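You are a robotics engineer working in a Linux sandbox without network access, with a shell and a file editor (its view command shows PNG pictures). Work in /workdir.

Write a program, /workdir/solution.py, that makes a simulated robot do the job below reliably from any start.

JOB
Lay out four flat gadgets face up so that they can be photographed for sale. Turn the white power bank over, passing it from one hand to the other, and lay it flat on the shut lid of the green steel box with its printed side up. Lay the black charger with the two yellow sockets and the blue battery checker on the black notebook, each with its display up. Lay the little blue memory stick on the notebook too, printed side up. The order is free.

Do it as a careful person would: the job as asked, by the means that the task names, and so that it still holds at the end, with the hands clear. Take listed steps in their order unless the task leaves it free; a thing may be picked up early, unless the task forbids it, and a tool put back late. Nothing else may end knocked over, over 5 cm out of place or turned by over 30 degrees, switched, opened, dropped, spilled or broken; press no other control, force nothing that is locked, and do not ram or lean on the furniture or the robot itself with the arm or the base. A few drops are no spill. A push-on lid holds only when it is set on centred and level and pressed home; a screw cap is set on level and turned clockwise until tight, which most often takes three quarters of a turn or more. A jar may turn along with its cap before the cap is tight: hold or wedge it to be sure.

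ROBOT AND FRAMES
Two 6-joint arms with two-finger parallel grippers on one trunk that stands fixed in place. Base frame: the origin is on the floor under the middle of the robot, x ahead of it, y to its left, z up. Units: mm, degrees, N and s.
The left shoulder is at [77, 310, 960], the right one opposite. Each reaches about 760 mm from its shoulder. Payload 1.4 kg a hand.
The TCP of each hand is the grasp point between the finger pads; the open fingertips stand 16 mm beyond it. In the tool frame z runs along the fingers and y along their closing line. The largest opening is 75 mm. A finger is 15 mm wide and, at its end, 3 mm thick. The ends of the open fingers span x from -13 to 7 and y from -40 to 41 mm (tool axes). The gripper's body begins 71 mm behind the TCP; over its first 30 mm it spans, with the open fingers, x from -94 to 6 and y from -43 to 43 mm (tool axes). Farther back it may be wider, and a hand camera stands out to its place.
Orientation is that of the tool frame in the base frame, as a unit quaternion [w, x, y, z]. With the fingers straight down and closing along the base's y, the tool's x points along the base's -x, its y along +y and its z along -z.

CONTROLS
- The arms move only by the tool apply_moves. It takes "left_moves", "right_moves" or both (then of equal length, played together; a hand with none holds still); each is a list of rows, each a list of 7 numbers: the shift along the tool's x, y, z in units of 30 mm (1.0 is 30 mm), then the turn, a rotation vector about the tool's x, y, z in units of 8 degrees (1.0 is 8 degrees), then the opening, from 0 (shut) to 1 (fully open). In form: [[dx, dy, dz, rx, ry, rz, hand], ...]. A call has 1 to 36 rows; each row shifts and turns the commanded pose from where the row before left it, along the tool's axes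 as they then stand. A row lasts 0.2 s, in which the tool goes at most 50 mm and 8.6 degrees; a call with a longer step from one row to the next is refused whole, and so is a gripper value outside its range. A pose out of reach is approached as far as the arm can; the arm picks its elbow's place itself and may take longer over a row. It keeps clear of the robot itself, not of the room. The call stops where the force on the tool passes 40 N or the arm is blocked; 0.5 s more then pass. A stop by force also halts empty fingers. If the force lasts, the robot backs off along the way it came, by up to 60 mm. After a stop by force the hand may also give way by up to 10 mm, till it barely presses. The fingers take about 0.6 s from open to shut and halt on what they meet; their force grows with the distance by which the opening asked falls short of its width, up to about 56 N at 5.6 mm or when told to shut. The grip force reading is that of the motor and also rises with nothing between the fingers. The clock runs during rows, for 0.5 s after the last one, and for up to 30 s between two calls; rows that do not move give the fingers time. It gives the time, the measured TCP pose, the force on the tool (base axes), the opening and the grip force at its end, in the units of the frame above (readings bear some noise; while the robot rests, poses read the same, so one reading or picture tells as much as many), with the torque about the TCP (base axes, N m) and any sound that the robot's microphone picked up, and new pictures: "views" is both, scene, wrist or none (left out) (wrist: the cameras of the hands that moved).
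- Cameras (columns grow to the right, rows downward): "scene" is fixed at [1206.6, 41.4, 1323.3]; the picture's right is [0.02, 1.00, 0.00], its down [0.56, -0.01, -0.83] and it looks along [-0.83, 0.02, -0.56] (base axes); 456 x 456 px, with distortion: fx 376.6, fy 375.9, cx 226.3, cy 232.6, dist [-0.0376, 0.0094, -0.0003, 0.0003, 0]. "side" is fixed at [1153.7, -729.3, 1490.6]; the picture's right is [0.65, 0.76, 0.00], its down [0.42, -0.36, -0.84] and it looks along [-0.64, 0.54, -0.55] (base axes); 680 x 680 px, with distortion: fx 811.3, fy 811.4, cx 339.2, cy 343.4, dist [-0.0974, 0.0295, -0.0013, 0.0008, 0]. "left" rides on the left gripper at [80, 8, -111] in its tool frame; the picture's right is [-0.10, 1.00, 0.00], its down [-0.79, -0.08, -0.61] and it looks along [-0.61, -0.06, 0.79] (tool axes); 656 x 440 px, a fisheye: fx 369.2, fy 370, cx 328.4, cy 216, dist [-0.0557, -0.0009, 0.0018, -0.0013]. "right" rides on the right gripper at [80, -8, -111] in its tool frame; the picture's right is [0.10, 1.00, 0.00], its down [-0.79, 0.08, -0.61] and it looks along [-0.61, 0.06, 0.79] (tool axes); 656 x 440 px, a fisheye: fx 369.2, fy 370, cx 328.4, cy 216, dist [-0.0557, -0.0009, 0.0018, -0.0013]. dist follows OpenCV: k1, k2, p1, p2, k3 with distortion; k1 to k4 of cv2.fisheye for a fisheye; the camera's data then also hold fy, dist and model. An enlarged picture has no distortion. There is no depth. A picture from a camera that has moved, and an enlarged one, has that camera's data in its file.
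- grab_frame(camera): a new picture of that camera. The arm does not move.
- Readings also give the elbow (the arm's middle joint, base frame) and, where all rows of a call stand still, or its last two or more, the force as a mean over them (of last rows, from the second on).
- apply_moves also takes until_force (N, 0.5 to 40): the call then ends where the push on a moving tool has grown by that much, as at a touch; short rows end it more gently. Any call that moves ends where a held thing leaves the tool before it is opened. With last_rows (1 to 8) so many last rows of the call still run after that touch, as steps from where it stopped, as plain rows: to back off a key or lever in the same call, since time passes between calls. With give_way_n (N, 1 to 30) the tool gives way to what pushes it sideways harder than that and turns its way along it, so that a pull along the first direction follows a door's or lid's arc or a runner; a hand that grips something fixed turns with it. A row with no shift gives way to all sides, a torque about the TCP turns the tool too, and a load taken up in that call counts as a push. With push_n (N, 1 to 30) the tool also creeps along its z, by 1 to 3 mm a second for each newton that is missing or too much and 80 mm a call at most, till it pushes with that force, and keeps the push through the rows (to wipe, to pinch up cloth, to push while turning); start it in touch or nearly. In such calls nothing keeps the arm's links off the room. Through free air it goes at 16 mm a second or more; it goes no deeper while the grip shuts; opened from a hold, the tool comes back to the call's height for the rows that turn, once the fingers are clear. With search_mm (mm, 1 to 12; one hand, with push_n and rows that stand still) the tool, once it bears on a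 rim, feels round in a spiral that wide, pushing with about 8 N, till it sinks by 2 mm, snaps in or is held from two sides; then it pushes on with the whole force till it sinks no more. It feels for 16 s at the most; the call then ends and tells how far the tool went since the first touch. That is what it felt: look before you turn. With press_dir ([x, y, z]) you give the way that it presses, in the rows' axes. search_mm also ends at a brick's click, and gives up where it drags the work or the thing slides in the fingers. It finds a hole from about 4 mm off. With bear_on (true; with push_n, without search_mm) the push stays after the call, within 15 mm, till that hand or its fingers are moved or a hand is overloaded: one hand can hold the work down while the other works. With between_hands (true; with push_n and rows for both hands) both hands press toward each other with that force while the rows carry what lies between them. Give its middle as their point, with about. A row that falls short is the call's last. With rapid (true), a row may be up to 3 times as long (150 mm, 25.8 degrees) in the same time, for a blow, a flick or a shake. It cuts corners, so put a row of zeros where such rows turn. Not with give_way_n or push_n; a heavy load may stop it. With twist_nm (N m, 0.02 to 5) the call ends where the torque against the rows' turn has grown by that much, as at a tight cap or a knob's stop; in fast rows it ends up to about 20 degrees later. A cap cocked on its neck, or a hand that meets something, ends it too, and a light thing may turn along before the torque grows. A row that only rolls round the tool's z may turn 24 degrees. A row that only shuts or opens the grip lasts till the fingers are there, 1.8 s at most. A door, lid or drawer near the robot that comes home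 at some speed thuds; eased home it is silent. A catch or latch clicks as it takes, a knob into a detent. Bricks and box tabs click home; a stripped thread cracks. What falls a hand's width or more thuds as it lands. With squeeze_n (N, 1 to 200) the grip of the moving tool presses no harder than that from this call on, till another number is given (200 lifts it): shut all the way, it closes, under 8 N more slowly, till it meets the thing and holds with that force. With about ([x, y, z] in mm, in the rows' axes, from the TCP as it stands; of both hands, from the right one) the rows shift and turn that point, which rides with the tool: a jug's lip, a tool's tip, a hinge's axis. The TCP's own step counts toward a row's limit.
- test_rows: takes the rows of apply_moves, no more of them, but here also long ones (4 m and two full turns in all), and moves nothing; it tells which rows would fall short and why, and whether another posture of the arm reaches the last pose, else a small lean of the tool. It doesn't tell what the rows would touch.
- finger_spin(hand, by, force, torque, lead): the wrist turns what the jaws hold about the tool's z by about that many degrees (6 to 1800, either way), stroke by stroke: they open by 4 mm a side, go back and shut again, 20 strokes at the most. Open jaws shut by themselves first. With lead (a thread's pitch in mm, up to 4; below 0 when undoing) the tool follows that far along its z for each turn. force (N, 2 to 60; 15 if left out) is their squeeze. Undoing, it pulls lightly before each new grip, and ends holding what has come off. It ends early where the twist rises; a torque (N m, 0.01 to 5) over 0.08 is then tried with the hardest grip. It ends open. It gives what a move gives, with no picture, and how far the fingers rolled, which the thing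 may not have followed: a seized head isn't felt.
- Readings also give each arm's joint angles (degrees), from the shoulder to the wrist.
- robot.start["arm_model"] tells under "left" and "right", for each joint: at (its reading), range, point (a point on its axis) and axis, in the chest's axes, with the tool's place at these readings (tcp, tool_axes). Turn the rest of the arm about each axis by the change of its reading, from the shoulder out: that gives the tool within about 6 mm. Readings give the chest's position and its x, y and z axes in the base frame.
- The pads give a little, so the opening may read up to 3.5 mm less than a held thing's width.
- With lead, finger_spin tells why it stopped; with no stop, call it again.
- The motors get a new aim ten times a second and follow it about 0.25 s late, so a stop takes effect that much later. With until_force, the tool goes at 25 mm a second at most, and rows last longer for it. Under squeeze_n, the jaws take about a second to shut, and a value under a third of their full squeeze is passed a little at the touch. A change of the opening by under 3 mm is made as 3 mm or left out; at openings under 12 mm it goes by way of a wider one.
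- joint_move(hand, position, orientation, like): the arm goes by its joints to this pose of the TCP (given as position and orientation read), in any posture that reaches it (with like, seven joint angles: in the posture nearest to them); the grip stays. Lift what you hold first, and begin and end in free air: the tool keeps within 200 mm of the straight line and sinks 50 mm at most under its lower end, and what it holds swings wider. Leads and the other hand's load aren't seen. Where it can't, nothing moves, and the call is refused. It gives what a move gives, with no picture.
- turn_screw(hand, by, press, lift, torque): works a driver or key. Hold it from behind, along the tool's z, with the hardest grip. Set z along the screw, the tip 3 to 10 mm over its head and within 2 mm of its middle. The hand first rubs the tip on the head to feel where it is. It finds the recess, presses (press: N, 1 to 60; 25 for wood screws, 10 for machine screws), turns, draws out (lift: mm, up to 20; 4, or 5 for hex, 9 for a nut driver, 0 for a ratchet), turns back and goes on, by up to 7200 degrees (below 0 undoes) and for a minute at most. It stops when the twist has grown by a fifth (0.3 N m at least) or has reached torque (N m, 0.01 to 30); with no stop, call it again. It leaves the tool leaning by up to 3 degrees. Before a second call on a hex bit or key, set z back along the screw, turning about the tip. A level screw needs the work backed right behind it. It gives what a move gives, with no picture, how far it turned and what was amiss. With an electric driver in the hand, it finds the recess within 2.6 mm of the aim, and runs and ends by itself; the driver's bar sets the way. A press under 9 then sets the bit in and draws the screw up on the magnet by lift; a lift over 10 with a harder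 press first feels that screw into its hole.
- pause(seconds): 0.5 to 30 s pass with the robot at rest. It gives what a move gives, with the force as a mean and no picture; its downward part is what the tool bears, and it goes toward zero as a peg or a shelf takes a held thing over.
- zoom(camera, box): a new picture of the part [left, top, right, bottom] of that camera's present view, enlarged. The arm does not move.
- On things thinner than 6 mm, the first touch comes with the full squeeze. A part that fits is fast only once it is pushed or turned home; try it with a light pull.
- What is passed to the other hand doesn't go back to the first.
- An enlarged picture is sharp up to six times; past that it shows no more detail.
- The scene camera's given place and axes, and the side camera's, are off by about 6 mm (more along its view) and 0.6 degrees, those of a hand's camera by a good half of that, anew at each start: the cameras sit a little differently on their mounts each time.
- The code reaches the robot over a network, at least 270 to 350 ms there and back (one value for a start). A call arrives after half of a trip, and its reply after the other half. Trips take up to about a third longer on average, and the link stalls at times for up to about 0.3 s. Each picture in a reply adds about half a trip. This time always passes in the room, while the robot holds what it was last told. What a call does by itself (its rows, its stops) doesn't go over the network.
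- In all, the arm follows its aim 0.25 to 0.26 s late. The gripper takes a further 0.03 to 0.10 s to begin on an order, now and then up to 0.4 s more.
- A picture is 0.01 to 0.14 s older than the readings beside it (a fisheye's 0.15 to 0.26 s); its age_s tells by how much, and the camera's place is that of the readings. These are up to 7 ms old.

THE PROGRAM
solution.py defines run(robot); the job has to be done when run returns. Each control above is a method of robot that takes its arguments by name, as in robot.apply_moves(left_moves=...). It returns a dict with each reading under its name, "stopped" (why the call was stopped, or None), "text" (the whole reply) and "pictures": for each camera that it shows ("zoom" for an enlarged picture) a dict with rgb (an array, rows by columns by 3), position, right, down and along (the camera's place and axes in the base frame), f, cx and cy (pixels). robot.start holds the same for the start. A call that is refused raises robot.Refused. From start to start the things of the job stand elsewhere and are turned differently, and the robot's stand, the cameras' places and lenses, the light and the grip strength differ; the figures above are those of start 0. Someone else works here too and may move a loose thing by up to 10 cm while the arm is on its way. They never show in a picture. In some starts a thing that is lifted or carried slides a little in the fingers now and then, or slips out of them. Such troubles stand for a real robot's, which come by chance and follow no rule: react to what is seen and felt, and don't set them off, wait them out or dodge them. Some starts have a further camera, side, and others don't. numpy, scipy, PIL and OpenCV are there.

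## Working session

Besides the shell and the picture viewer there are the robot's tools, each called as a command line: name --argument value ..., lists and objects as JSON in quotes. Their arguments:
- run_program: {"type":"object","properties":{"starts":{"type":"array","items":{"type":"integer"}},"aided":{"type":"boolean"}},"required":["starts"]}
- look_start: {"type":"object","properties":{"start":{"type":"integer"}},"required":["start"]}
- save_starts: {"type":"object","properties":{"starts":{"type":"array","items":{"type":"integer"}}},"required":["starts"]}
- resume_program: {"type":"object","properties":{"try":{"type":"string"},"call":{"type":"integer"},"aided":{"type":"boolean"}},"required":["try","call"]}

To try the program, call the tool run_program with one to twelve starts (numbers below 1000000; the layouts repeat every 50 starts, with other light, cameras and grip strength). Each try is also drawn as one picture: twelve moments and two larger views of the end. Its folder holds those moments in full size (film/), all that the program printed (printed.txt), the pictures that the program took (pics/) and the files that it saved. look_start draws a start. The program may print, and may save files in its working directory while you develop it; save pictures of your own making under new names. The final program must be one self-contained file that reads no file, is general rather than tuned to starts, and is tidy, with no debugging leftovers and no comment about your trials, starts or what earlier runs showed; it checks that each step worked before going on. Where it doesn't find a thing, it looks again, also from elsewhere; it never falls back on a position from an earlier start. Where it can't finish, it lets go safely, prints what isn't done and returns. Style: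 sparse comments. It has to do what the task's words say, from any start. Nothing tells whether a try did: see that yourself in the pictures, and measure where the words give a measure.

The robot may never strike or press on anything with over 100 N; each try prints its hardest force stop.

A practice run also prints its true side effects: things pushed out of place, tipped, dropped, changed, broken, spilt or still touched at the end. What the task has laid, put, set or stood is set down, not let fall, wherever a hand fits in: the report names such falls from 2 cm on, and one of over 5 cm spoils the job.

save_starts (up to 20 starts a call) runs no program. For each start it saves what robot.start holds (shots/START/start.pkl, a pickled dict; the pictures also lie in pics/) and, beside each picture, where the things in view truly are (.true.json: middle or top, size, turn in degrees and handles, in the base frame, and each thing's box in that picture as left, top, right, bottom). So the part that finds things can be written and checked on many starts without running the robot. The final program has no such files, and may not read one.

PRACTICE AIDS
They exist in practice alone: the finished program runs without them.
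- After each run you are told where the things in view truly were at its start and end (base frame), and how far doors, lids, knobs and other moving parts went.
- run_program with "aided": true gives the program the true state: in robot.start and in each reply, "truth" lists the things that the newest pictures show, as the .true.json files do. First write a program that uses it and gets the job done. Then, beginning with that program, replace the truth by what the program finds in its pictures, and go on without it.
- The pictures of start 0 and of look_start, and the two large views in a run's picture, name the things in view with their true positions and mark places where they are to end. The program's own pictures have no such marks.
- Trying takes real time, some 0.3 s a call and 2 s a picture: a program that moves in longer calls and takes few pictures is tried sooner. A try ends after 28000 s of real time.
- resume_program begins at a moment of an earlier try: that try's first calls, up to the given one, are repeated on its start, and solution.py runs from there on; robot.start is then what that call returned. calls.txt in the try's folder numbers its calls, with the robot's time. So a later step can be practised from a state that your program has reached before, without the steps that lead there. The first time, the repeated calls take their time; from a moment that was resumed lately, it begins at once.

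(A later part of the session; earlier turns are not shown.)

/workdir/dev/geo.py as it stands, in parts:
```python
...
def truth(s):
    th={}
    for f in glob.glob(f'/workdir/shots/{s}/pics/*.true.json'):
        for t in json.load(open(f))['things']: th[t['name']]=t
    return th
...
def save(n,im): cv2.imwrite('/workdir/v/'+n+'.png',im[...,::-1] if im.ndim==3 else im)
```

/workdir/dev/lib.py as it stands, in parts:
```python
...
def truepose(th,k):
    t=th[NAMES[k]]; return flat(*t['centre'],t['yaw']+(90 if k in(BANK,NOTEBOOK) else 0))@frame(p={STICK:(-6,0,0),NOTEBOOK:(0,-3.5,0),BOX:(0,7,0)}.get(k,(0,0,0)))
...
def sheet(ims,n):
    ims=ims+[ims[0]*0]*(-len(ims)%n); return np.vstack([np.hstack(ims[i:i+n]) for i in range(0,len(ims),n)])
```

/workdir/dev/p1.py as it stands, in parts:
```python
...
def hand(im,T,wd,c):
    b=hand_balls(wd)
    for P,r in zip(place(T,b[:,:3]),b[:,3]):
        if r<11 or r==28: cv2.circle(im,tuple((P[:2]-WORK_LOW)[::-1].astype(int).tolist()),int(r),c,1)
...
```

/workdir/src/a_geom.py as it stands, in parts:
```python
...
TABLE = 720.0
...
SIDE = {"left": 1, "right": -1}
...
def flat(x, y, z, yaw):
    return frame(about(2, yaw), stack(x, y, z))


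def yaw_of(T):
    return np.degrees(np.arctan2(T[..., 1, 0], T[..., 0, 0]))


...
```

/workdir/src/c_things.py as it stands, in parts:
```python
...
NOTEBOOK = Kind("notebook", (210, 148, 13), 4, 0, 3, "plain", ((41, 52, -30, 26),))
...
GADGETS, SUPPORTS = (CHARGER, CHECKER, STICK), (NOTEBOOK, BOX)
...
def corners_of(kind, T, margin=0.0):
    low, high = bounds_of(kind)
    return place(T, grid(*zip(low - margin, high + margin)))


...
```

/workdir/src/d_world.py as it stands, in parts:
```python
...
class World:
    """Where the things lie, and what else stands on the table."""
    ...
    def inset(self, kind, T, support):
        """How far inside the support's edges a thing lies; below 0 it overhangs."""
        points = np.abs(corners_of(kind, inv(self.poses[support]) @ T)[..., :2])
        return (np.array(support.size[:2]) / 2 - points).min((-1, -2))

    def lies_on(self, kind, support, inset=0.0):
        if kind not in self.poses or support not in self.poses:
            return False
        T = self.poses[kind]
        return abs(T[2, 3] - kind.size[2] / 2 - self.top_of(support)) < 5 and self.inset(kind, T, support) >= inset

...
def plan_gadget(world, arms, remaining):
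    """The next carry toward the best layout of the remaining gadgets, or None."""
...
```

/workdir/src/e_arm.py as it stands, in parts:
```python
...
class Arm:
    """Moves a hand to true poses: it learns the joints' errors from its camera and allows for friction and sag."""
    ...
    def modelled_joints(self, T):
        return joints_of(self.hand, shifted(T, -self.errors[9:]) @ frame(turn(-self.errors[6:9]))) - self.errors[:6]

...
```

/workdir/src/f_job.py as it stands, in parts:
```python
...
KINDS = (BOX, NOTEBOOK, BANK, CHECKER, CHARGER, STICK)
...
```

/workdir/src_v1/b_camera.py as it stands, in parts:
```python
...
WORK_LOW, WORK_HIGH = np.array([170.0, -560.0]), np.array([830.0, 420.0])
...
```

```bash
    """An arm, and a pose from which its camera has a spot on the table in view."""
    back, tilt = grid((50, 100, 150, 200), (-15, 0, 15, 30)).T
    options = []
    for arm in arms:
        azimuth = np.degrees(np.arctan2(*(spot - arm_root(arm.hand)[:2])[::-1]))
        tools = tool_frame(np.r_[spot, TABLE + 150] - back[:, None] * about(2, azimuth)[:, 0], azimuth, tilt)
        cost = reach_cost(arm, tools) + world.crowding(tools, hand_balls(75)) + ((back - 50 - 3 * tilt) / 50) ** 2
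        cost += back / 100 + np.linalg.norm(spot - arm_root(arm.hand)[:2]) / 500
        options.append((cost.min(), arm, tools[cost.argmin()]))
    cost, arm, tool = min(options, key=lambda option: option[0])
    return (arm, tool) if np.isfinite(cost) else None
''')
E
cat > /workdir/src/f_job.py <<'E'


# ---------------------------------------------------------------- the job

GOALS = {CHARGER: NOTEBOOK, CHECKER: NOTEBOOK, STICK: NOTEBOOK, BANK: BOX}
KINDS = (BOX, NOTEBOOK, BANK, CHECKER, CHARGER, STICK)
SEARCH_SPOTS = grid((440, 300, 580), (-150, -350, 50, 250))
MOST_SETBACKS, MOST_STEPS = 6, 30


class Job:
    def __init__(self, robot):
        self.link, self.world = Link(robot), World()
        self.left, self.right = self.arms = [Arm(self.link, hand) for hand in SIDE]
        self.scene, self.scene_camera = robot.start["pictures"]["scene"], None
        self.boxes = zoom_boxes(self.scene)
        self.face_up = {kind: kind is not BANK for kind in GOALS}
        self.fallen, self.passed = set(), False
        self.subject, self.aim, self.setbacks = None, None, Counter()

    # ---- looking

    def park(self):
        for arm in sorted(self.arms, key=lambda arm: arm.pose[2, 3]):
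            if distance(arm.pose, arm.rest) > 30:
                arm.travel(self.world, arm.rest, None if arm.load else OPEN)
            if len(arm.shots) < 3 and not arm.load:
                arm.calibrate()

    def scene_view(self):
        picture = self.link.zoom(self.boxes)
        if self.scene_camera is None:
            self.scene_camera = level_camera(picture, camera_of(self.scene))
        return View(picture, self.scene_pose(), WORK_LOW - [60, 0], WORK_HIGH, 1.0)

    def scene_pose(self):
        return camera_of(self.scene) if self.scene_camera is None else self.scene_camera

    def scene_detail(self, T, radius, cell):
        """The scene camera's enlarged view of what lies round a pose."""
        spot, limit = place(inv(self.scene_pose()), T[None, :3, 3]), np.array(self.scene["rgb"].shape[1::-1])
        size = int(min(2 * radius * self.scene["f"] / spot[0, 2], *limit))
        corner = np.clip(project(self.scene, spot)[0][0] - size / 2, 0, limit - size).astype(int)
        picture = self.link.zoom([[*corner.tolist(), *(corner + size).tolist()]])
        return View(picture, self.scene_pose(), T[:2, 3] - 1.4 * radius, T[:2, 3] + 1.4 * radius, cell, T[2, 3])

    def unhidden(self, view, kind, under=(), hidden=()):
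        """The part of a view where no other thing can stand in front of this one."""
        return view.seen * (1 - view.shadow([*hidden, *self.world.silhouettes(1.5, (kind, NOTEBOOK, *under))]))

    def confirm(self, view, kind):
        """A thing's pose if it is still about where it was, else None."""
        T = self.world.poses[kind]
        T, fit = settle(view, self.unhidden(view, kind, self.world.under(kind, T)), kind, T, 9, 9)
        return T if fit > LEAST_FIT[kind] + (-0.1 if kind in SUPPORTS else 0.1) and kind not in self.fallen else None

    def find(self, view, kind, hint):
        """Looks for a thing all over the view, on whatever it may lie."""
        world, found = self.world, []
        for under in [[]] + [[s] for s in SUPPORTS if s in world.poses and kind not in SUPPORTS]:
            seen = self.unhidden(view, kind, under)
            for T, fit in candidates(view, seen, kind, world.top_of(*under) if under else TABLE):
                if kind is STICK and not under:
                    rim, out = outline(kind, T, view.eye, 4)
                    fit *= min(1.0, 0.45 + float(mean_at(view, seen, view.tones["mat"], rim + 9 * out, 0.6)))
                if hint is not None:
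                    fit += 0.14 if distance(T, hint) < 15 else 0.07 * (distance(T, hint) < 130)
                if world.under(kind, T) == under and fit > LEAST_FIT[kind]:
                    found.append((fit + 0.1 * len(under), T))
        if found:
            T = max(found, key=lambda item: item[0])[1]
            world.poses[kind] = T @ flat(0, 0, 0, 180) if kind is BOX and T[0, 0] < 0 else T

    def survey(self):
        """Finds everything anew, with the hands out of the way; what the scene camera misses, they look for."""
        self.park()
        view, world = self.scene_view(), self.world
        hints, confirmed = world.poses, {kind: self.confirm(view, kind) for kind in world.poses}
        world.poses = {kind: T for kind, T in confirmed.items() if T is not None}
        for kind in KINDS:
            if kind not in world.poses:
                self.find(view, kind, hints.get(kind))
        world.map_clutter(view)
        missing = [kind for kind in KINDS if kind not in world.poses and self.setbacks[kind] < MOST_SETBACKS]
        if missing:
            self.search(missing, hints)
            world.map_clutter(view)
        for kind in PRINTS:
            if kind in world.poses:
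                strength = print_strength(self.scene_detail(world.poses[kind], 95, 0.4), kind, world.poses[kind])
                doubt = 1 if kind in self.fallen else 0.4 if self.face_up[kind] else 2
                self.face_up[kind] = strength > doubt * LEAST_PRINT[kind]

    def search(self, missing, hints):
        world = self.world
        for spot in [*(hints[kind][:2, 3] for kind in missing if kind in hints), *SEARCH_SPOTS]:
            plan = plan_look(world, self.arms, spot)
            if plan and not set(missing) <= set(world.poses):
                arm, tool = plan
                other = self.right if arm is self.left else self.left
                if distance(other.pose, other.rest) > 30:
                    self.park()
                arm.travel(world, tool, OPEN)
                view = View(*arm.calibrate(), spot - 180, spot + 180, 1.0)
                for kind in missing:
                    if kind not in world.poses:
                        self.find(view, kind, hints.get(kind))
        self.park()
        self.setbacks.update(2 * [kind for kind in missing if kind not in world.poses])

    def sight(self, arm, kind, close):
        """Measures a thing with a hand's camera; gives how far it lies from where it was thought."""
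        world, expected = self.world, self.world.poses[kind]
        picture, q, camera, levelled = arm.look()
        view = View(picture, camera, expected[:2, 3] - 170, expected[:2, 3] + 170, 0.5)
        T, fit = settle(view, self.unhidden(view, kind, SUPPORTS), kind, expected, 12 if close else 30, 7)
        near = distance(T, expected) < (15 if arm.registered else 30)
        if fit < LEAST_FIT[kind] * (0.58 if near else 0.9):
            raise Setback(f"the {kind.name} isn't where it was")
        local = inv(expected) @ T
        swing = (yaw_of(local) + 90) % 180 - 90
        # From close by, the hand's shadow blurs the near end of a plain thing.
        T = expected @ flat(0 if close and kind in PRINTS else local[0, 3], local[1, 3], 0, swing)
        if levelled:
            unmoved = near and abs(swing) < 3.5
            arm.learn(q, shifted(camera, twist(T, expected)[:3] * unmoved) @ inv(arm.mount), unmoved)
            T = arm.true_pose(q) @ arm.mount @ inv(camera) @ T
        world.poses[kind] = flat(*T[:2, 3], expected[2, 3], yaw_of(T))
        return distance(T, expected)

    def sight_load(self, arm, support):
        """Measures the load, and what it is to lie on, from the scene camera; gives the motion that this has made."""
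        world, (kind, grasp) = self.world, (arm.load.kind, arm.load.grasp)
        _, q, camera, levelled = arm.look()
        tool, motion = camera @ inv(arm.mount), np.eye(4)
        hand, expected = hand_hulls(tool, arm.width), tool @ inv(grasp)
        view = self.scene_detail(world.poses[support] if support else expected, 190, 0.8)
        T, fit = settle(view, self.unhidden(view, kind, SUPPORTS, hand[:1]), kind, expected, 20, 6)
        shift = twist(expected, T)[:3] * [1, 1, 0]
        seen = fit > 0.6 * LEAST_FIT[kind]
        arm.learn(q, shifted(tool, shift * seen), seen)
        if support:
            old, hidden = world.poses[support], [*hand, corners_of(kind, T, 5)]
            T, fit = settle(view, self.unhidden(view, support, (kind,), hidden), support, old, 8, 4)
            if fit < 0.55 or distance(T, old) > 6:
                view = self.scene_view()
                T, fit = settle(view, self.unhidden(view, support, (kind,), hidden), support, old, 110, 30)
            T = T if (inv(old) @ T)[0, 0] > 0 else T @ flat(0, 0, 0, 180)
            if fit > 0.6 and distance(T, old) > 10:
                motion = T @ inv(old)
                for other in [k for k in world.poses if world.lies_on(k, support, -20)] + [support]:
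                    world.poses[other] = motion @ world.poses[other]
        return motion

    def sight_held(self, arm, kind, T, doubt):
        """The pose of a thing in the other hand, near T, from this hand's camera, and how sure that is."""
        picture, _, camera = arm.snapshot()
        face, local = T @ TURNED, np.eye(4)
        view = View(picture, inv(face) @ camera, (-125, -75), (125, 75), 0.5, kind.size[2] / 2)
        if doubt > 4:
            x, y, z, yaw = grid(spread(33, 3), spread(16, 2), spread(10, 5), spread(4, 4)).T
            local, _ = best_of(flat(x, y, z, yaw), lambda P: rim_match(view, kind, P) - distance(P, local) / 1000)
        local, support = snap(view, view.seen, kind, local, "any", [doubt] * 3 + [doubt / 2] * 3, (4, 3, 2, 1.5))
        return face @ local @ TURNED, support

    # ---- handling

    def approach(self, arm, kind, grasp, width, tolerance):
        """Brings the fingertips to just above a thing, by sight; gives the pose that they are to go down to."""
        world, tolerance = self.world, np.array(tolerance)
        self.aim = world.poses[kind] @ grasp
        arm.travel(world, over(self.aim), width)
        if self.sight(arm, kind, False) > 15 and not np.isfinite(
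                world.visit_cost(arm, (world.poses[kind] @ grasp)[None], width, (kind, *world.under(kind, self.aim)))[0]):
            raise Setback(f"the {kind.name} was moved")
        rise = (max(0, kind.size[2] / 2 - grasp[2, 3] + 16) + 7) * UP
        for _ in range(4):
            arm.go(shifted(world.poses[kind] @ grasp, rise), tolerance)
            self.sight(arm, kind, True)
            miss = np.abs(arm.error(shifted(world.poses[kind] @ grasp, rise)) / tolerance).max()
            if miss < 1.3:
                break
        if miss > 3:
            raise Setback(f"the {arm.hand} hand doesn't settle over the {kind.name}")
        return world.poses[kind] @ grasp

    def pick(self, arm, kind, grasp):
        width = GRIPS[kind][0]
        tolerance = (3, min(2.5, (width - kind.size[1]) / 7), 3, 1.2, 1.2, 1.2)
        for _ in range(2):
            target = self.approach(arm, kind, grasp, width, tolerance)
            if arm.descend(target):
                break
            arm.line(shifted(target, 35 * UP))
        else:
            raise Setback(f"the fingers don't get round the {kind.name}")
        arm.set_width(0)
        if not arm.holds(kind):
            arm.set_width(width)
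            raise Setback(f"the grip on the {kind.name} missed")
        arm.take(kind, frame(grasp[:3, :3], (inv(self.world.poses[kind]) @ arm.pose)[:3, 3] * [1, 0, 1]))
        arm.line(shifted(arm.pose, 22 * UP), 6)
        arm.check_load()

    def lay(self, arm, target, support, insist=False):
        """Carries the load to the target pose, sets it down and draws the open hand away."""
        world, (kind, grasp) = self.world, (arm.load.kind, arm.load.grasp)
        tallest = max([k.size[2] for k in GOALS if k is not kind and support and world.lies_on(k, support, -20)] + [18])
        hover, self.aim = (tallest + 10) * UP, target @ grasp
        for _ in range(3):
            arm.travel(world, shifted(target @ grasp, hover))
            arm.check_load()
            motion = self.sight_load(arm, support)
            target = motion @ target
            if np.allclose(motion, np.eye(4)):
                break
            if not np.isfinite(reach_cost(arm, target @ grasp)):
                raise Setback(f"the {support.name} was moved")
        arm.trim(shifted(target @ grasp, hover), (6, 4, 6, 2, 2, 2), 1)
        arm.go(shifted(target @ grasp, 10 * UP), (3, 2, 3, 1.2, 1.2, 1.2), 8, 3)
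        arm.check_load()
        aim = arm.touch_down(target @ grasp, 5)
        if arm.pose[2, 3] - (target @ grasp)[2, 3] > 8 and not insist:
            arm.weight = kind.weight
            arm.line(shifted(target @ grasp, hover))
            raise Setback(f"the {kind.name} doesn't come down flat")
        world.poses[kind] = target
        self.fallen.discard(kind)
        arm.release(release_width(kind))
        arm.line(shifted(aim, 45 * UP), 9, aim)

    def set_aside(self, arm):
        kind, grasp = arm.load.kind, arm.load.grasp
        spots, _ = free_spots(self.world, arm, kind, grasp, arm.pose, tool_frame([430, -60, TABLE], 0, 0))
        if len(spots) == 0:
            raise Setback(f"there is no room for the {kind.name}")
        self.lay(arm, spots[0], None, True)

    def slide(self, kind, arm, press, shift):
        """Draws a thing along the table with two fingertips on its top."""
        world = self.world
        target = self.approach(arm, kind, inv(world.poses[kind]) @ press, press_width(kind), (3, 3, 3, 1.5, 1.5, 1.5))
        aim = arm.touch_down(target, 24 if kind is BANK else 16)
        start, step = arm.pose, shift
        for _ in range(4):
            arm.line(shifted(aim, step), 6, aim)
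            aim, step = shifted(aim, step), (start[:3, 3] + shift - arm.pose[:3, 3]) * [1, 1, 0]
            if np.linalg.norm(step) < 6 or np.linalg.norm(aim[:2, 3] - arm.pose[:2, 3]) > 45:
                break
        moved = twist(start, arm.pose)[:3] * [1, 1, 0]
        world.poses[kind] = shifted(world.poses[kind], moved)
        rest = frame(target[:3, :3], arm.pose[:3, 3])
        arm.line(rest, 6, aim)
        arm.line(shifted(rest, 35 * UP), 9, rest)
        if np.linalg.norm(moved) < 8:
            raise Setback(f"the {kind.name} doesn't slide")

    def pass_over(self, kind):
        """The right hand holds the thing out on edge, and the left takes it from its other face."""
        right, left, world = self.right, self.left, self.world
        giving = flat(0, 0, 0, 0 if right.load.grasp[0, 0] < 0 else 180) @ right.load.grasp
        taking = TURNED @ grasp_on(kind, 0.14 * kind.size[0], 25)
        meeting = plan_pass(world, kind, right, giving, left, taking)
        if meeting is None:
            raise Setback(f"there is no room to pass the {kind.name}")
        right.travel(world, meeting @ giving)
        right.trim(meeting @ giving, (5, 5, 5, 2, 2, 2), 2)
        right.check_load()
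        T = right.pose @ inv(giving)
        left.travel(world, T @ taking @ frame(p=(25, 0, -95)), OPEN)
        T, _ = self.sight_held(left, kind, T, 6)
        near, tolerance = shifted(taking, -(kind.size[2] + 8) * UP), np.array([3, 1, 2.5, 1.2, 1.2, 1.2])
        left.go(T @ shifted(near, -22 * UP), 2 * tolerance, tries=1)
        T, _ = self.sight_held(left, kind, T, 3)
        for _ in range(4):
            left.go(T @ near, tolerance, 8)
            T, support = self.sight_held(left, kind, T, 2)
            if np.all(np.abs(left.error(T @ near)) < 1.3 * tolerance):
                break
        right.check_load()
        if support < 0.3:
            raise Setback(f"the left hand doesn't see the {kind.name}")
        left.line(T @ taking, 5)
        left.set_width(0)
        if not left.holds(kind):
            raise Setback(f"the left hand's grip on the {kind.name} missed")
        left.take(kind, TURNED @ frame(taking[:3, :3], (inv(T) @ left.pose)[:3, 3] * [1, 0, 1]))
        left.line(left.pose)
        right.release(OPEN)
        self.face_up[kind], self.passed = not self.face_up[kind], True
        right.line(shifted(right.pose, T[:3, 2] * 35 - right.pose[:3, 2] * 40), 9)
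        left.check_load()
        right.travel(world, right.rest)

    def recover(self):
        """Frees the hands: an empty one draws back, a full one sets its load down on the table."""
        for arm in sorted(self.arms, key=lambda arm: arm.load is not None):
            for attempt in range(3):
                try:
                    if arm.load and not arm.holds(arm.load.kind):
                        self.fallen.add(arm.load.kind)
                        arm.release(OPEN)
                    if arm.load and attempt < 2:
                        self.set_aside(arm)
                    elif arm.load:
                        self.fallen.add(arm.load.kind)
                        arm.touch_down(shifted(arm.pose, (TABLE + 25 - arm.pose[2, 3]) * UP), 8)
                        arm.release(OPEN)
                    if distance(arm.pose, arm.rest) > 30:
                        arm.set_width(min(OPEN, arm.width + 12))
                        arm.line(shifted(arm.pose, 15 * UP - 30 * arm.pose[:3, 2]))
                        arm.travel(self.world, arm.rest, OPEN)
                    break
                except Setback as setback:
                    print("Setback:", setback)

    # ---- steps

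    def gadget_step(self, remaining):
        world, arms = self.world, self.arms
        plan = plan_gadget(world, arms, remaining)
        for kind in GADGETS:
            if (plan is None or plan.cost >= NO_ROOM) and kind in world.poses and kind not in remaining:
                other = plan_gadget(world, arms, [*remaining, kind])
                plan = other if other and other.cost < NO_ROOM else plan
        if plan:
            self.subject = plan.kind
            self.pick(plan.arm, plan.kind, plan.grasp)
            return self.lay(plan.arm, plan.target, plan.support)
        self.subject = kind = min(remaining, key=self.setbacks.__getitem__)
        grasps, own = grasps_of(kind)

        def pick_cost(poses):
            return np.min([world.pick_cost(arm, kind, poses[:, None], grasps) + own for arm in arms], (0, 2))

        slide = pick_cost(world.poses[kind][None])[0] > 10 and plan_slide(world, arms, kind, pick_cost)
        if not slide:
            raise Setback(f"there is no way to take the {kind.name} to the notebook")
        self.slide(kind, *slide)

    def bank_step(self):
        world, self.subject = self.world, BANK
        turned = self.passed and self.face_up[BANK]
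        arm = self.left if turned else self.right
        along, tilt, azimuth = grid((-21, 0, 21) if turned else (-21,), (10, 20, 27, 34), (0, 180)).T
        grasps, own = grasp_on(BANK, along, tilt, azimuth), ((tilt - 22) / 15) ** 2
        cost = world.pick_cost(arm, BANK, world.poses[BANK], grasps) + own
        if cost.min() > 3 and not world.under(BANK, world.poses[BANK]):
            slide = plan_slide(world, self.arms if turned else [arm], BANK,
                               lambda poses: 3 * (world.pick_cost(arm, BANK, poses[:, None], grasps) + own).min(1))
            if slide:
                return self.slide(BANK, *slide)
        if not np.isfinite(cost.min()):
            raise Setback(f"the {arm.hand} hand can't get at the power bank")
        self.pick(arm, BANK, grasps[cost.argmin()])
        if not turned:
            self.pass_over(BANK)
        if not self.face_up[BANK]:
            return self.set_aside(self.left)
        yaw = 0 if self.left.load.grasp[0, 0] < 0 else 180
        self.lay(self.left, world.poses[BOX] @ flat(0, 5, (BOX.size[2] + BANK.size[2]) / 2 + 1, yaw), BOX)

    def flaw(self, kind):
        """What is still amiss with a thing, or None."""
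        for needed in (kind, GOALS[kind]):
            if needed not in self.world.poses:
                return f"the {needed.name} wasn't found"
        if not self.world.lies_on(kind, GOALS[kind], -4):
            return f"the {kind.name} doesn't lie on the {GOALS[kind].name}"
        if not self.face_up[kind]:
            return f"the {kind.name} lies face down"
        if kind is BANK and not self.passed:
            return "the power bank wasn't passed from hand to hand"
        return f"the {kind.name} fell and wasn't set down again" if kind in self.fallen else None

    def step(self):
        """Looks, and does the next thing; tells whether there is anything left to try."""
        self.subject = self.aim = None
        self.survey()
        todo = [kind for kind in GOALS if self.flaw(kind) and self.setbacks[kind] < MOST_SETBACKS]
        ready = [kind for kind in todo if kind in self.world.poses and GOALS[kind] in self.world.poses]
        if any(kind in GADGETS for kind in ready):
            self.gadget_step([kind for kind in ready if kind in GADGETS])
        elif ready:
            self.bank_step()
        return any(self.setbacks[GOALS[kind]] < MOST_SETBACKS for kind in todo)

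    def run(self):
        for _ in range(MOST_STEPS):
            try:
                if not self.step():
                    break
            except Setback as setback:
                print("Setback:", setback)
                self.setbacks[self.subject] += 1
                self.world.shunned += [] if self.aim is None else [self.aim]
                self.recover()
        self.recover()
        flaws = dict.fromkeys(filter(None, map(self.flaw, GOALS)))
        print("Not done: " + "; ".join(flaws) if flaws else "Done: all four things lie in their places.")


def run(robot):
    Job(robot).run()
E
python3 - <<'E'
def sub(f,a,b,n=1):
    s=open(f).read(); assert s.count(a)>=1,(f,a); open(f,'w').write(s.replace(a,b) if n==0 else s.replace(a,b,n))
sub('/workdir/src/d_world.py','def body_balls(','''def hand_hulls(tool, width):
    """Corner points of the gripper's body, and of each finger."""
    body = (BODY_BALLS[:, None, :3] + BODY_BALLS[:, 3:, None] * grid(*[(-0.8, 0.8)] * 3)).reshape(-1, 3)
    return [place(tool, points) for points in (body, *(finger_points(FINGER_HULL, width, side) for side in (-1, 1)))]


def body_balls(''')
Z='/workdir/dev/z_log.py'
sub(Z,'a.kind.name},{a.hand}','a.kind.name},{a.arm.hand}')
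sub(Z,'"park approach pick lay let_go carry slide pass_over gadget_step bank_step recover recheck sight_held set_aside put_back"','"park approach pick lay slide pass_over gadget_step bank_step recover sight_load set_aside search"')
sub(Z,'''    r = _look(s); _log("look", s, "NO LEVEL" if r[3] is None else f"dlevel {twist(r[2], r[3])[2:]}"); return r''',
'''    r = _look(s); _log("look", s, "NO LEVEL" if not r[3] else f"dlevel {twist(s.true_pose(r[1]) @ s.mount, r[2])[2:]}")
    if r[3]: _LOOKS.append(dict(n=_STATE["n"], hand=s.hand, q=r[1], camera=r[2], load=s.load and (s.load.kind.name, s.load.grasp), drag=s.drag.copy()))
    return r
_LOOKS, _HELD, _ARMS, _LOADS = [], [], {}, []
_snapshot = Arm.snapshot
def _sn(s):
    r = _snapshot(s); _STATE["shot"] = r; _ARMS[s.hand] = s; return r
Arm.snapshot = _sn
_held = Job.sight_held
def _h(s, arm, kind, T, doubt):
    r = _held(s, arm, kind, T, doubt); _log("held", twist(np.eye(4), inv(T) @ r[0]), r[1])
    _HELD.append(dict(picture=_STATE["shot"][0], camera=_STATE["shot"][2], T=T, doubt=doubt, out=r[0])); return r
Job.sight_held = _h
_ps = print_strength
def print_strength(v, k, T):
    r = _ps(v, k, T); _log("print", k, f"{r:.3f}"); return r''')
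sub(Z,'(s.load[0].name, s.load[1]), w=','(s.load.kind.name, s.load.grasp), weight=s.weight, w=')
sub(Z,'''    _pk.dump(_REC, open("rec.pkl", "wb"))''','''    _pk.dump(_REC, open("rec.pkl", "wb")); _pk.dump(_HELD, open("held.pkl", "wb"))
    _pk.dump(dict(looks=_LOOKS, arms={h: (a.mount, a.errors, a.looks) for h, a in _ARMS.items()}), open("looks.pkl", "wb"))''')
sub(Z,'''name != "candidates" and (_tb.extract_stack(limit=2)[0].name != "locate" or r[1] < 0.85)''','''name != "candidates" and (_tb.extract_stack(limit=2)[0].name != "confirm" or r[1] < 0.8)''')
sub(Z,'''    if _tb.extract_stack(limit=2)[0].name != "settle": _log("snap", r[0][:3, 3], turn_vector(r[0][:3, :3]), r[1])
''','')
sub(Z,'_wrap(Arm, "travel", _arm);','_wrap(Arm, "descend", _arm); _wrap(Arm, "travel", _arm);')
sub(Z,'_wrap(Job, "survey", _world)','_wrap(Job, "survey", _world); _wrap(Job, "run", None, False)')
E
cd /workdir; dev/mk.sh
```

```text
1722 solution.py
```

```bash
cd /workdir/dev && cat > p3.py <<'E'
from lib import *
class FL:
    def __init__(s): s.reply={h+'_orientation':[0,0,1,0] for h in SIDE}|{h+'_position':[300,300*SIDE[h],950] for h in SIDE}
def mk(s,rng=None):
    w=World(); th=truth(s)
    for k in KINDS: T=truepose(th,k); w.poses[k]=flat(*T[:2,3],TABLE+k.size[2]/2,yaw_of(T))
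    arms=[Arm(FL(),h) for h in SIDE]
    return w,arms
def tilt_of(G): return np.degrees(np.arctan2(G[:2,2]@-G[:2,0]/np.linalg.norm(G[:2,0]),-G[2,2]))
def poly(im,k,T,c): cv2.polylines(im,[cv2.convexHull((corners_of(k,T)[:,:2]-WORK_LOW)[:,::-1].astype(np.int32))],True,c,2)
if __name__=='__main__':
  ims=[]; rng=np.random.default_rng(0)
  for s in map(int,sys.argv[1:]):
    w,arms=mk(s); out='%d'%s; t0=time.time(); im=np.zeros((660,980,3),np.uint8)
    for k,T in w.poses.items(): poly(im,k,T,(255,255,255))
    for it in range(8):
        rem=[k for k in GADGETS if not w.lies_on(k,NOTEBOOK,-4)]
        if not rem: break
        pl=plan_gadget(w,arms,rem)
        if pl is None: out+=' | STUCK'; break
        q=pl.arm.modelled_joints(pl.target@pl.grasp)
        out+=' | %s %s t%.0f c%.1f e%.0f%s'%(pl.kind.name[:3],pl.arm.hand[0],tilt_of(pl.grasp),pl.cost,q[2]-13.8,' i%.0f'%w.inset(pl.kind,pl.target,NOTEBOOK) if pl.support else ' RELAY')
        w.poses[pl.kind]=pl.target@flat(*rng.normal(0,2,2),0,rng.normal(0,1)); poly(im,pl.kind,w.poses[pl.kind],(0,255,255) if pl.support else (255,0,255))
    print(out,'%.1fs'%(time.time()-t0)); ims.append(cv2.resize(im,None,fx=.45,fy=.45,interpolation=cv2.INTER_AREA))
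  save('a',sheet(ims,3))
E
python3 p3.py 1 8 23 26 25 29 0 3 5
```

```text
1 | che l t34 c12.0 e30 i11 | mem r t34 c10.1 e35 i15 | cha r t45 c10.4 e29 i6 1.8s
8 | che r t27 c9.8 e34 i11 | cha r t40 c7.1 e28 i6 | mem r t20 c1.3 e40 i10 1.8s
23 | che r t45 c11.0 e34 i11 | cha r t40 c8.8 e35 i6 | mem r t27 c0.6 e37 i16 1.8s
26 | che r t45 c15.3 e26 i11 | cha l t40 c9.9 e28 i6 | mem r t27 c2.9 e35 i10 1.8s
25 | mem r t20 c6.8 e36 i17 | che r t-10 c6.6 e21 i8 | cha r t34 c1.7 e33 i23 2.0s
29 | mem r t20 c4.4 e43 i16 | che r t27 c5.0 e31 i14 | cha r t40 c2.7 e29 i17 2.0s
0 | mem r t20 c1.2 e36 i17 | che r t10 c0.9 e43 i14 | cha r t27 c0.8 e32 i18 2.0s
3 | mem r t20 c2.2 e29 i16 | che r t-10 c1.6 e48 i14 | cha r t34 c1.2 e33 i18 1.9s
5 | cha r t-10 c0.0 e45 i19 | che r t0 c0.0 e67 i17 | mem r t0 c0.0 e54 i35 1.7s
```

run_program --starts '[51,58,73,76,26,65]'

```text
start 51: the program ran to its end; ended at 356 s after 226 calls; force stops 0; side effects: none; picture: runs/012_start51/film.png
truly, at the start (base frame, mm): power bank middle [429.0, 142.0, 728.0], turned 87.0 degrees; battery box lid middle [419.0, 298.0, 792.0], turned to -0.0 degrees (shut 0.0, open 105.0); black dual charger middle [366.0, -285.0, 736.0], turned 40.0 degrees; notebook middle [660.0, -8.0, 726.0], turned -105.0 degrees; blue battery checker middle [298.0, 55.0, 729.0], turned 121.0 degrees; usb stick middle [390.0, -96.0, 724.0], turned 104.0 degrees; battery box catch middle [420.0, 217.0, 799.0], turned to 0.0 degrees (shut 0.0, open 90.0); green steel battery box middle [420.0, 294.0, 757.0], turned 0.0 degrees; battery checker socket middle [319.0, 67.0, 729.0], slid to -0.0 (shut 0.0, open 0.0); dual charger current roller middle [386.0, -250.0, 751.0], turned to -0.0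 degrees (shut 0.0, open 360.0); dual charger power inlet middle [362.0, -250.0, 734.0], slid to -0.0 (shut 0.0, open 0.0); dual charger start key middle [398.0, -265.0, 753.0], slid to -0.0 (shut 0.0, open 2.0); orange flight battery middle [601.0, 198.0, 733.0], turned 1.0 degrees; purple flight battery middle [601.0, 132.0, 733.0], turned -4.0 degrees; green flight battery middle [601.0, 262.0, 733.0], turned -2.0 degrees; blue flight battery middle [601.0, 328.0, 733.0], turned 3.0 degrees
truly, at the end (base frame, mm): power bank middle [421.0, 304.0, 801.0], turned -90.0 degrees; battery box lid middle [419.0, 298.0, 792.0], turned to -0.0 degrees (shut 0.0, open 105.0); black dual charger middle [671.0, -50.0, 749.0], turned -16.0 degrees; notebook middle [660.0, -8.0, 726.0], turned -105.0 degrees; blue battery checker middle [588.0, -11.0, 742.0], turned 75.0 degrees; usb stick middle [617.0, 50.0, 737.0], turned 165.0 degrees; battery box catch middle [420.0, 217.0, 799.0], turned to 0.0 degrees (shut 0.0, open 90.0); green steel battery box middle [420.0, 294.0, 757.0], turned 0.0 degrees; kitchen scale middle [380.0, -500.0, 729.0], turned -90.0 degrees; kitchen scale tare button middle [294.0, -555.0, 739.0], slid to -0.0 (shut 0.0, open 2.0); green flight battery middle [601.0, 262.0, 733.0], turned -2.0 degrees; blue flight battery middle [601.0, 328.0, 733.0], turned 3.0 degrees; orange flight battery middle [601.0, 198.0, 733.0], turned 1.0 degrees; steel parts dish middle [605.0, -235.0, 741.0], turned -90.0 degrees
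truly, parts that move: battery box lid turns from 0 (shut) to 105 (open) degrees: -0 at the start, -0 to -0 on the way, -0 at the end; battery box catch turns from 0 (shut) to 90 (open) degrees: 0 at the start, 0 to 0 on the way, 0 at the end; battery checker socket slides from 0 (shut) to 0 (open) mm: -0 at the start, -0 to 0.3 on the way, -0 at the end; dual charger current roller turns from 0 (shut) to 360 (open) degrees: -0 at the start, -0 to -0 on the way, -0 at the end; dual charger power inlet slides from 0 (shut) to 0 (open) mm: -0 at the start, -0 to 0.1 on the way, -0 at the end; dual charger start key slides from 0 (shut) to 2 (open) mm: -0 at the start, -0 to -0 on the way, -0 at the end; kitchen scale tare button slides from 0 (shut) to 2 (open) mm: -0 at the start, -0 to -0 on the way, -0 at the end; dual charger left socket slides from 0 (shut) to 0 (open) mm: -0 at the start, -0 to 0.3 on the way, -0 at the end
Setback: the memory stick isn't where it was
Setback: the charger isn't where it was
Setback: the charger isn't where it was
Done: all four things lie in their places.
calls 226 t 351

start 58: the program ran to its end; ended at 454 s after 319 calls; force stops 0; side effects: none; picture: runs/012_start58/film.png
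truly, at the start (base frame, mm): power bank middle [429.0, 42.0, 728.0], turned 87.0 degrees; battery box lid middle [419.0, 198.0, 792.0], turned to -0.0 degrees (shut 0.0, open 105.0); black dual charger middle [332.0, -327.0, 736.0], turned -90.0 degrees; notebook middle [657.0, -121.0, 726.0], turned -74.0 degrees; blue battery checker middle [326.0, -34.0, 729.0], turned 8.0 degrees; usb stick middle [416.0, -419.0, 724.0], turned -8.0 degrees; dual charger current roller middle [346.0, -365.0, 751.0], turned to -0.0 degrees (shut 0.0, open 360.0); dual charger start key middle [326.0, -365.0, 753.0], slid to -0.0 (shut 0.0, open 2.0); dual charger store key middle [317.0, -365.0, 753.0], slid to -0.0 (shut 0.0, open 2.0); dual charger power inlet middle [361.0, -347.0, 734.0], slid to -0.0 (shut 0.0, open 0.0); dual charger left socket middle [302.0, -313.0, 734.0], slid to -0.0 (shut 0.0, open 0.0); dual charger right socket middle [302.0, -341.0, 734.0], slid to -0.0 (shut 0.0, open 0.0); steel parts dish middle [605.0, -335.0, 741.0], turned -90.0 degrees; battery checker socket middle [329.0, -58.0, 729.0], slid to -0.0 (shut 0.0, open 0.0); lid middle [585.0, 580.0, 930.0], turned -90.0 degrees; kitchen scale middle [380.0, -600.0, 729.0], turned -90.0 degrees
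truly, at the end (base frame, mm): power bank middle [422.0, 205.0, 801.0], turned -90.0 degrees; battery box lid middle [419.0, 198.0, 792.0], turned to -0.0 degrees (shut 0.0, open 105.0); black dual charger middle [443.0, -283.0, 736.0], turned -100.0 degrees; notebook middle [657.0, -121.0, 726.0], turned -74.0 degrees; blue battery checker middle [587.0, -106.0, 742.0], turned 17.0 degrees; usb stick middle [624.0, -184.0, 737.0], turned 16.0 degrees; dual charger store key middle [422.0, -318.0, 754.0], slid to -0.0 (shut 0.0, open 2.0); dual charger start key middle [431.0, -320.0, 754.0], slid to -0.0 (shut 0.0, open 2.0); green steel battery box middle [420.0, 194.0, 757.0], turned 0.0 degrees; battery box catch middle [420.0, 117.0, 799.0], turned to 0.0 degrees (shut 0.0, open 90.0); dual charger left socket middle [417.0, -264.0, 734.0], slid to -0.0 (shut 0.0, open 0.0); dual charger current roller middle [451.0, -323.0, 751.0], turned to -0.0 degrees (shut 0.0, open 360.0); dual charger power inlet middle [469.0, -308.0, 734.0], slid to -0.0 (shut 0.0, open 0.0); kitchen scale middle [380.0, -600.0, 729.0], turned -90.0 degrees; sponge middle [585.0, 350.0, 736.0]; mug middle [585.0, 460.0, 767.0], turned 30.0 degrees
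truly, parts that move: battery box lid turns from 0 (shut) to 105 (open) degrees: -0 at the start, -0 to -0 on the way, -0 at the end; dual charger current roller turns from 0 (shut) to 360 (open) degrees: -0 at the start, -0 to -0 on the way, -0 at the end; dual charger start key slides from 0 (shut) to 2 (open) mm: -0 at the start, -0 to -0 on the way, -0 at the end; dual charger store key slides from 0 (shut) to 2 (open) mm: -0 at the start, -0 to -0 on the way, -0 at the end; dual charger power inlet slides from 0 (shut) to 0 (open) mm: -0 at the start, -0 to -0 on the way, -0 at the end; dual charger left socket slides from 0 (shut) to 0 (open) mm: -0 at the start, -0 to 0.3 on the way, -0 at the end; dual charger right socket slides from 0 (shut) to 0 (open) mm: -0 at the start, -0 to 0.3 on the way, -0 at the end; battery checker socket slides from 0 (shut) to 0 (open) mm: -0 at the start, -0 to 0.3 on the way, -0 at the end
Setback: the charger isn't where it was
Setback: the charger isn't where it was
Setback: the charger isn't where it was
Setback: the charger isn't where it was
Setback: the charger isn't where it was
Setback: the charger isn't where it was
Setback: the right arm was stopped: stopped in row 6 (right hand): the held thing left the tool; the commanded pose is now the measured one
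Not done: the charger doesn't lie on the notebook
calls 319 t 448

start 73: the program ran to its end; ended at 316 s after 209 calls; force stops 0; side effects: none; picture: runs/012_start73/film.png
truly, at the start (base frame, mm): power bank middle [479.0, 142.0, 728.0], turned 87.0 degrees; battery box lid middle [469.0, 298.0, 792.0], turned to -0.0 degrees (shut 0.0, open 105.0); black dual charger middle [412.0, -117.0, 736.0], turned 116.0 degrees; notebook middle [668.0, -68.0, 726.0], turned -90.0 degrees; blue battery checker middle [377.0, 74.0, 729.0], turned 46.0 degrees; usb stick middle [450.0, -287.0, 724.0], turned -105.0 degrees; dual charger current roller middle [383.0, -89.0, 751.0], turned to -0.0 degrees (shut 0.0, open 360.0); dual charger power inlet middle [377.0, -112.0, 734.0], slid to -0.0 (shut 0.0, open 0.0); battery checker socket middle [394.0, 57.0, 729.0], slid to -0.0 (shut 0.0, open 0.0); green steel battery box middle [470.0, 294.0, 757.0], turned 0.0 degrees; battery box catch middle [470.0, 217.0, 799.0], turned to 0.0 degrees (shut 0.0, open 90.0); steel parts dish middle [655.0, -235.0, 741.0], turned -90.0 degrees; mug middle [635.0, 560.0, 767.0], turned 30.0 degrees; lid middle [635.0, 680.0, 930.0], turned -90.0 degrees; sponge middle [635.0, 450.0, 736.0]; kitchen scale middle [430.0, -500.0, 729.0], turned -90.0 degrees
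truly, at the end (base frame, mm): power bank middle [469.0, 308.0, 801.0], turned -89.0 degrees; battery box lid middle [469.0, 298.0, 792.0], turned to -0.0 degrees (shut 0.0, open 105.0); black dual charger middle [627.0, -33.0, 749.0], turned 0.0 degrees; notebook middle [668.0, -68.0, 726.0], turned -90.0 degrees; blue battery checker middle [706.0, -105.0, 742.0], turned 2.0 degrees; usb stick middle [615.0, -101.0, 737.0], turned -179.0 degrees; battery box catch middle [470.0, 217.0, 799.0], turned to 0.0 degrees (shut 0.0, open 90.0); green steel battery box middle [470.0, 294.0, 757.0], turned 0.0 degrees; kitchen scale tare button middle [344.0, -555.0, 739.0], slid to -0.0 (shut 0.0, open 2.0); kitchen scale middle [430.0, -500.0, 729.0], turned -90.0 degrees
truly, parts that move: battery box lid turns from 0 (shut) to 105 (open) degrees: -0 at the start, -0 to -0 on the way, -0 at the end; dual charger current roller turns from 0 (shut) to 360 (open) degrees: -0 at the start, -0 to -0 on the way, -0 at the end; dual charger power inlet slides from 0 (shut) to 0 (open) mm: -0 at the start, -0 to -0 on the way, -0 at the end; battery checker socket slides from 0 (shut) to 0 (open) mm: -0 at the start, -0 to 0.3 on the way, -0 at the end; battery box catch turns from 0 (shut) to 90 (open) degrees: 0 at the start, 0 to 0 on the way, 0 at the end; kitchen scale tare button slides from 0 (shut) to 2 (open) mm: -0 at the start, -0 to -0 on the way, -0 at the end; dual charger start key slides from 0 (shut) to 2 (open) mm: -0 at the start, -0 to -0 on the way, -0 at the end; dual charger store key slides from 0 (shut) to 2 (open) mm: -0 at the start, -0 to -0 on the way, -0 at the end
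Done: all four things lie in their places.
calls 209 t 311

start 76: the program ran to its end; ended at 445 s after 287 calls; force stops 0; side effects: none; picture: runs/012_start76/film.png
truly, at the start (base frame, mm): power bank middle [479.0, 142.0, 728.0], turned 87.0 degrees; battery box lid middle [469.0, 298.0, 792.0], turned to -0.0 degrees (shut 0.0, open 105.0); black dual charger middle [482.0, -116.0, 736.0], turned -19.0 degrees; notebook middle [682.0, -25.0, 726.0], turned -95.0 degrees; blue battery checker middle [424.0, 63.0, 729.0], turned -7.0 degrees; usb stick middle [538.0, -259.0, 724.0], turned -45.0 degrees; dual charger current roller middle [522.0, -115.0, 751.0], turned to -0.0 degrees (shut 0.0, open 360.0); dual charger power inlet middle [510.0, -95.0, 734.0], slid to -0.0 (shut 0.0, open 0.0); battery checker socket middle [421.0, 39.0, 729.0], slid to -0.0 (shut 0.0, open 0.0); green steel battery box middle [470.0, 294.0, 757.0], turned 0.0 degrees; steel parts dish middle [655.0, -235.0, 741.0], turned -90.0 degrees; battery box catch middle [470.0, 217.0, 799.0], turned to 0.0 degrees (shut 0.0, open 90.0); kitchen scale middle [430.0, -500.0, 729.0], turned -90.0 degrees; mug middle [635.0, 560.0, 767.0], turned 30.0 degrees; lid middle [635.0, 680.0, 930.0], turned -90.0 degrees; hex key middle [650.0, -380.0, 722.0], turned 0.0 degrees
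truly, at the end (base frame, mm): power bank middle [472.0, 302.0, 801.0], turned -90.0 degrees; battery box lid middle [469.0, 298.0, 792.0], turned to -0.0 degrees (shut 0.0, open 105.0); black dual charger middle [679.0, -60.0, 749.0], turned -6.0 degrees; notebook middle [682.0, -25.0, 726.0], turned -95.0 degrees; blue battery checker middle [637.0, 21.0, 742.0], turned -5.0 degrees; usb stick middle [587.0, -60.0, 737.0], turned 81.0 degrees; battery box catch middle [470.0, 217.0, 799.0], turned to 0.0 degrees (shut 0.0, open 90.0); green steel battery box middle [470.0, 294.0, 757.0], turned 0.0 degrees; kitchen scale tare button middle [344.0, -555.0, 739.0], slid to -0.0 (shut 0.0, open 2.0); kitchen scale middle [430.0, -500.0, 729.0], turned -90.0 degrees
truly, parts that move: battery box lid turns from 0 (shut) to 105 (open) degrees: -0 at the start, -0 to -0 on the way, -0 at the end; dual charger current roller turns from 0 (shut) to 360 (open) degrees: -0 at the start, -0 to -0 on the way, -0 at the end; dual charger power inlet slides from 0 (shut) to 0 (open) mm: -0 at the start, -0 to -0 on the way, -0 at the end; battery checker socket slides from 0 (shut) to 0 (open) mm: -0 at the start, -0 to 0.3 on the way, -0 at the end; battery box catch turns from 0 (shut) to 90 (open) degrees: 0 at the start, 0 to 0 on the way, 0 at the end; kitchen scale tare button slides from 0 (shut) to 2 (open) mm: -0 at the start, -0 to -0 on the way, -0 at the end; dual charger store key slides from 0 (shut) to 2 (open) mm: -0 at the start, -0 to -0 on the way, -0 at the end; dual charger start key slides from 0 (shut) to 2 (open) mm: -0 at the start, -0 to -0 on the way, -0 at the end
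Setback: the charger doesn't come down flat
Setback: the charger isn't where it was
Setback: the charger isn't where it was
Setback: the right hand has no clear way
Done: all four things lie in their places.
calls 287 t 440

start 26: the program ran to its end; ended at 287 s after 176 calls; force stops 0; side effects: none; picture: runs/012_start26/film.png
truly, at the start (base frame, mm): power bank middle [479.0, 142.0, 728.0], turned 87.0 degrees; battery box lid middle [469.0, 298.0, 792.0], turned to -0.0 degrees (shut 0.0, open 105.0); black dual charger middle [482.0, -116.0, 736.0], turned -19.0 degrees; notebook middle [682.0, -25.0, 726.0], turned -95.0 degrees; blue battery checker middle [424.0, 63.0, 729.0], turned -7.0 degrees; usb stick middle [538.0, -259.0, 724.0], turned -45.0 degrees; battery box catch middle [470.0, 217.0, 799.0], turned to 0.0 degrees (shut 0.0, open 90.0); battery checker socket middle [421.0, 39.0, 729.0], slid to -0.0 (shut 0.0, open 0.0); green steel battery box middle [470.0, 294.0, 757.0], turned 0.0 degrees; dual charger store key middle [513.0, -143.0, 753.0], slid to -0.0 (shut 0.0, open 2.0); dual charger current roller middle [522.0, -115.0, 751.0], turned to -0.0 degrees (shut 0.0, open 360.0); dual charger power inlet middle [510.0, -95.0, 734.0], slid to -0.0 (shut 0.0, open 0.0); orange flight battery middle [651.0, 198.0, 733.0], turned 1.0 degrees; purple flight battery middle [651.0, 132.0, 733.0], turned -4.0 degrees; green flight battery middle [651.0, 262.0, 733.0], turned -2.0 degrees; blue flight battery middle [651.0, 328.0, 733.0], turned 3.0 degrees
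truly, at the end (base frame, mm): power bank middle [466.0, 305.0, 801.0], turned -93.0 degrees; battery box lid middle [469.0, 298.0, 792.0], turned to -0.0 degrees (shut 0.0, open 105.0); black dual charger middle [648.0, 12.0, 749.0], turned -6.0 degrees; notebook middle [682.0, -25.0, 726.0], turned -95.0 degrees; blue battery checker middle [700.0, -71.0, 742.0], turned -5.0 degrees; usb stick middle [618.0, -67.0, 737.0], turned -5.0 degrees; battery box catch middle [470.0, 217.0, 799.0], turned to 0.0 degrees (shut 0.0, open 90.0); green steel battery box middle [470.0, 294.0, 757.0], turned 0.0 degrees; kitchen scale tare button middle [344.0, -555.0, 739.0], slid to -0.0 (shut 0.0, open 2.0); kitchen scale middle [430.0, -500.0, 729.0], turned -90.0 degrees
truly, parts that move: battery box lid turns from 0 (shut) to 105 (open) degrees: -0 at the start, -0 to -0 on the way, -0 at the end; battery box catch turns from 0 (shut) to 90 (open) degrees: 0 at the start, 0 to 0 on the way, 0 at the end; battery checker socket slides from 0 (shut) to 0 (open) mm: -0 at the start, -0 to -0 on the way, -0 at the end; dual charger store key slides from 0 (shut) to 2 (open) mm: -0 at the start, -0 to -0 on the way, -0 at the end; dual charger current roller turns from 0 (shut) to 360 (open) degrees: -0 at the start, -0 to -0 on the way, -0 at the end; dual charger power inlet slides from 0 (shut) to 0 (open) mm: -0 at the start, -0 to -0 on the way, -0 at the end; kitchen scale tare button slides from 0 (shut) to 2 (open) mm: -0 at the start, -0 to -0 on the way, -0 at the end; dual charger left socket slides from 0 (shut) to 0 (open) mm: -0 at the start, -0 to -0 on the way, -0 at the end
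Done: all four things lie in their places.
calls 176 t 282

start 65: the program ran to its end; ended at 300 s after 181 calls; force stops 0; side effects: none; picture: runs/012_start65/film.png
truly, at the start (base frame, mm): power bank middle [374.0, 153.0, 737.0], turned 84.0 degrees; battery box lid middle [369.0, 298.0, 792.0], turned to -0.0 degrees (shut 0.0, open 105.0); black dual charger middle [242.0, -207.0, 736.0], turned 87.0 degrees; notebook middle [586.0, -55.0, 726.0], turned 92.0 degrees; blue battery checker middle [292.0, 103.0, 729.0], turned 180.0 degrees; usb stick middle [356.0, -195.0, 724.0], turned 7.0 degrees; dual charger store key middle [259.0, -170.0, 753.0], slid to -0.0 (shut 0.0, open 2.0); dual charger start key middle [249.0, -169.0, 753.0], slid to -0.0 (shut 0.0, open 2.0); dual charger current roller middle [230.0, -168.0, 751.0], turned to -0.0 degrees (shut 0.0, open 360.0); battery box catch middle [370.0, 217.0, 799.0], turned to 0.0 degrees (shut 0.0, open 90.0); dual charger right socket middle [272.0, -195.0, 734.0], slid to -0.0 (shut 0.0, open 0.0); dual charger left socket middle [271.0, -223.0, 734.0], slid to -0.0 (shut 0.0, open 0.0); dual charger power inlet middle [213.0, -186.0, 734.0], slid to -0.0 (shut 0.0, open 0.0); battery checker socket middle [292.0, 127.0, 729.0], slid to -0.0 (shut 0.0, open 0.0); green steel battery box middle [370.0, 294.0, 757.0], turned 0.0 degrees; steel parts dish middle [555.0, -235.0, 741.0], turned -90.0 degrees
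truly, at the end (base frame, mm): power bank middle [371.0, 303.0, 801.0], turned -90.0 degrees; battery box lid middle [369.0, 298.0, 792.0], turned to -0.0 degrees (shut 0.0, open 105.0); black dual charger middle [626.0, -72.0, 749.0], turned 2.0 degrees; notebook middle [586.0, -55.0, 726.0], turned 92.0 degrees; blue battery checker middle [527.0, -36.0, 742.0], turned -89.0 degrees; usb stick middle [531.0, -98.0, 737.0], turned 2.0 degrees; battery box catch middle [370.0, 217.0, 799.0], turned to 0.0 degrees (shut 0.0, open 90.0); green steel battery box middle [370.0, 294.0, 757.0], turned 0.0 degrees; kitchen scale middle [330.0, -500.0, 729.0], turned -90.0 degrees; kitchen scale tare button middle [244.0, -555.0, 739.0], slid to -0.0 (shut 0.0, open 2.0); blue flight battery middle [551.0, 329.0, 733.0], turned 3.0 degrees; green flight battery middle [551.0, 263.0, 733.0], turned -2.0 degrees; orange flight battery middle [551.0, 198.0, 733.0], turned 1.0 degrees; sponge middle [535.0, 450.0, 736.0]; steel parts dish middle [555.0, -235.0, 741.0], turned -90.0 degrees; purple flight battery middle [551.0, 132.0, 733.0], turned -4.0 degrees
truly, parts that move: battery box lid turns from 0 (shut) to 105 (open) degrees: -0 at the start, -0 to -0 on the way, -0 at the end; dual charger store key slides from 0 (shut) to 2 (open) mm: -0 at the start, -0 to -0 on the way, -0 at the end; dual charger start key slides from 0 (shut) to 2 (open) mm: -0 at the start, -0 to -0 on the way, -0 at the end; dual charger current roller turns from 0 (shut) to 360 (open) degrees: -0 at the start, -0 to -0 on the way, -0 at the end; battery box catch turns from 0 (shut) to 90 (open) degrees: 0 at the start, 0 to 0 on the way, 0 at the end; dual charger right socket slides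 from 0 (shut) to 0 (open) mm: -0 at the start, -0 to 0.3 on the way, -0 at the end; dual charger left socket slides from 0 (shut) to 0 (open) mm: -0 at the start, -0 to 0.3 on the way, -0 at the end; dual charger power inlet slides from 0 (shut) to 0 (open) mm: -0 at the start, -0 to -0 on the way, -0 at the end
Done: all four things lie in their places.
calls 181 t 295
```

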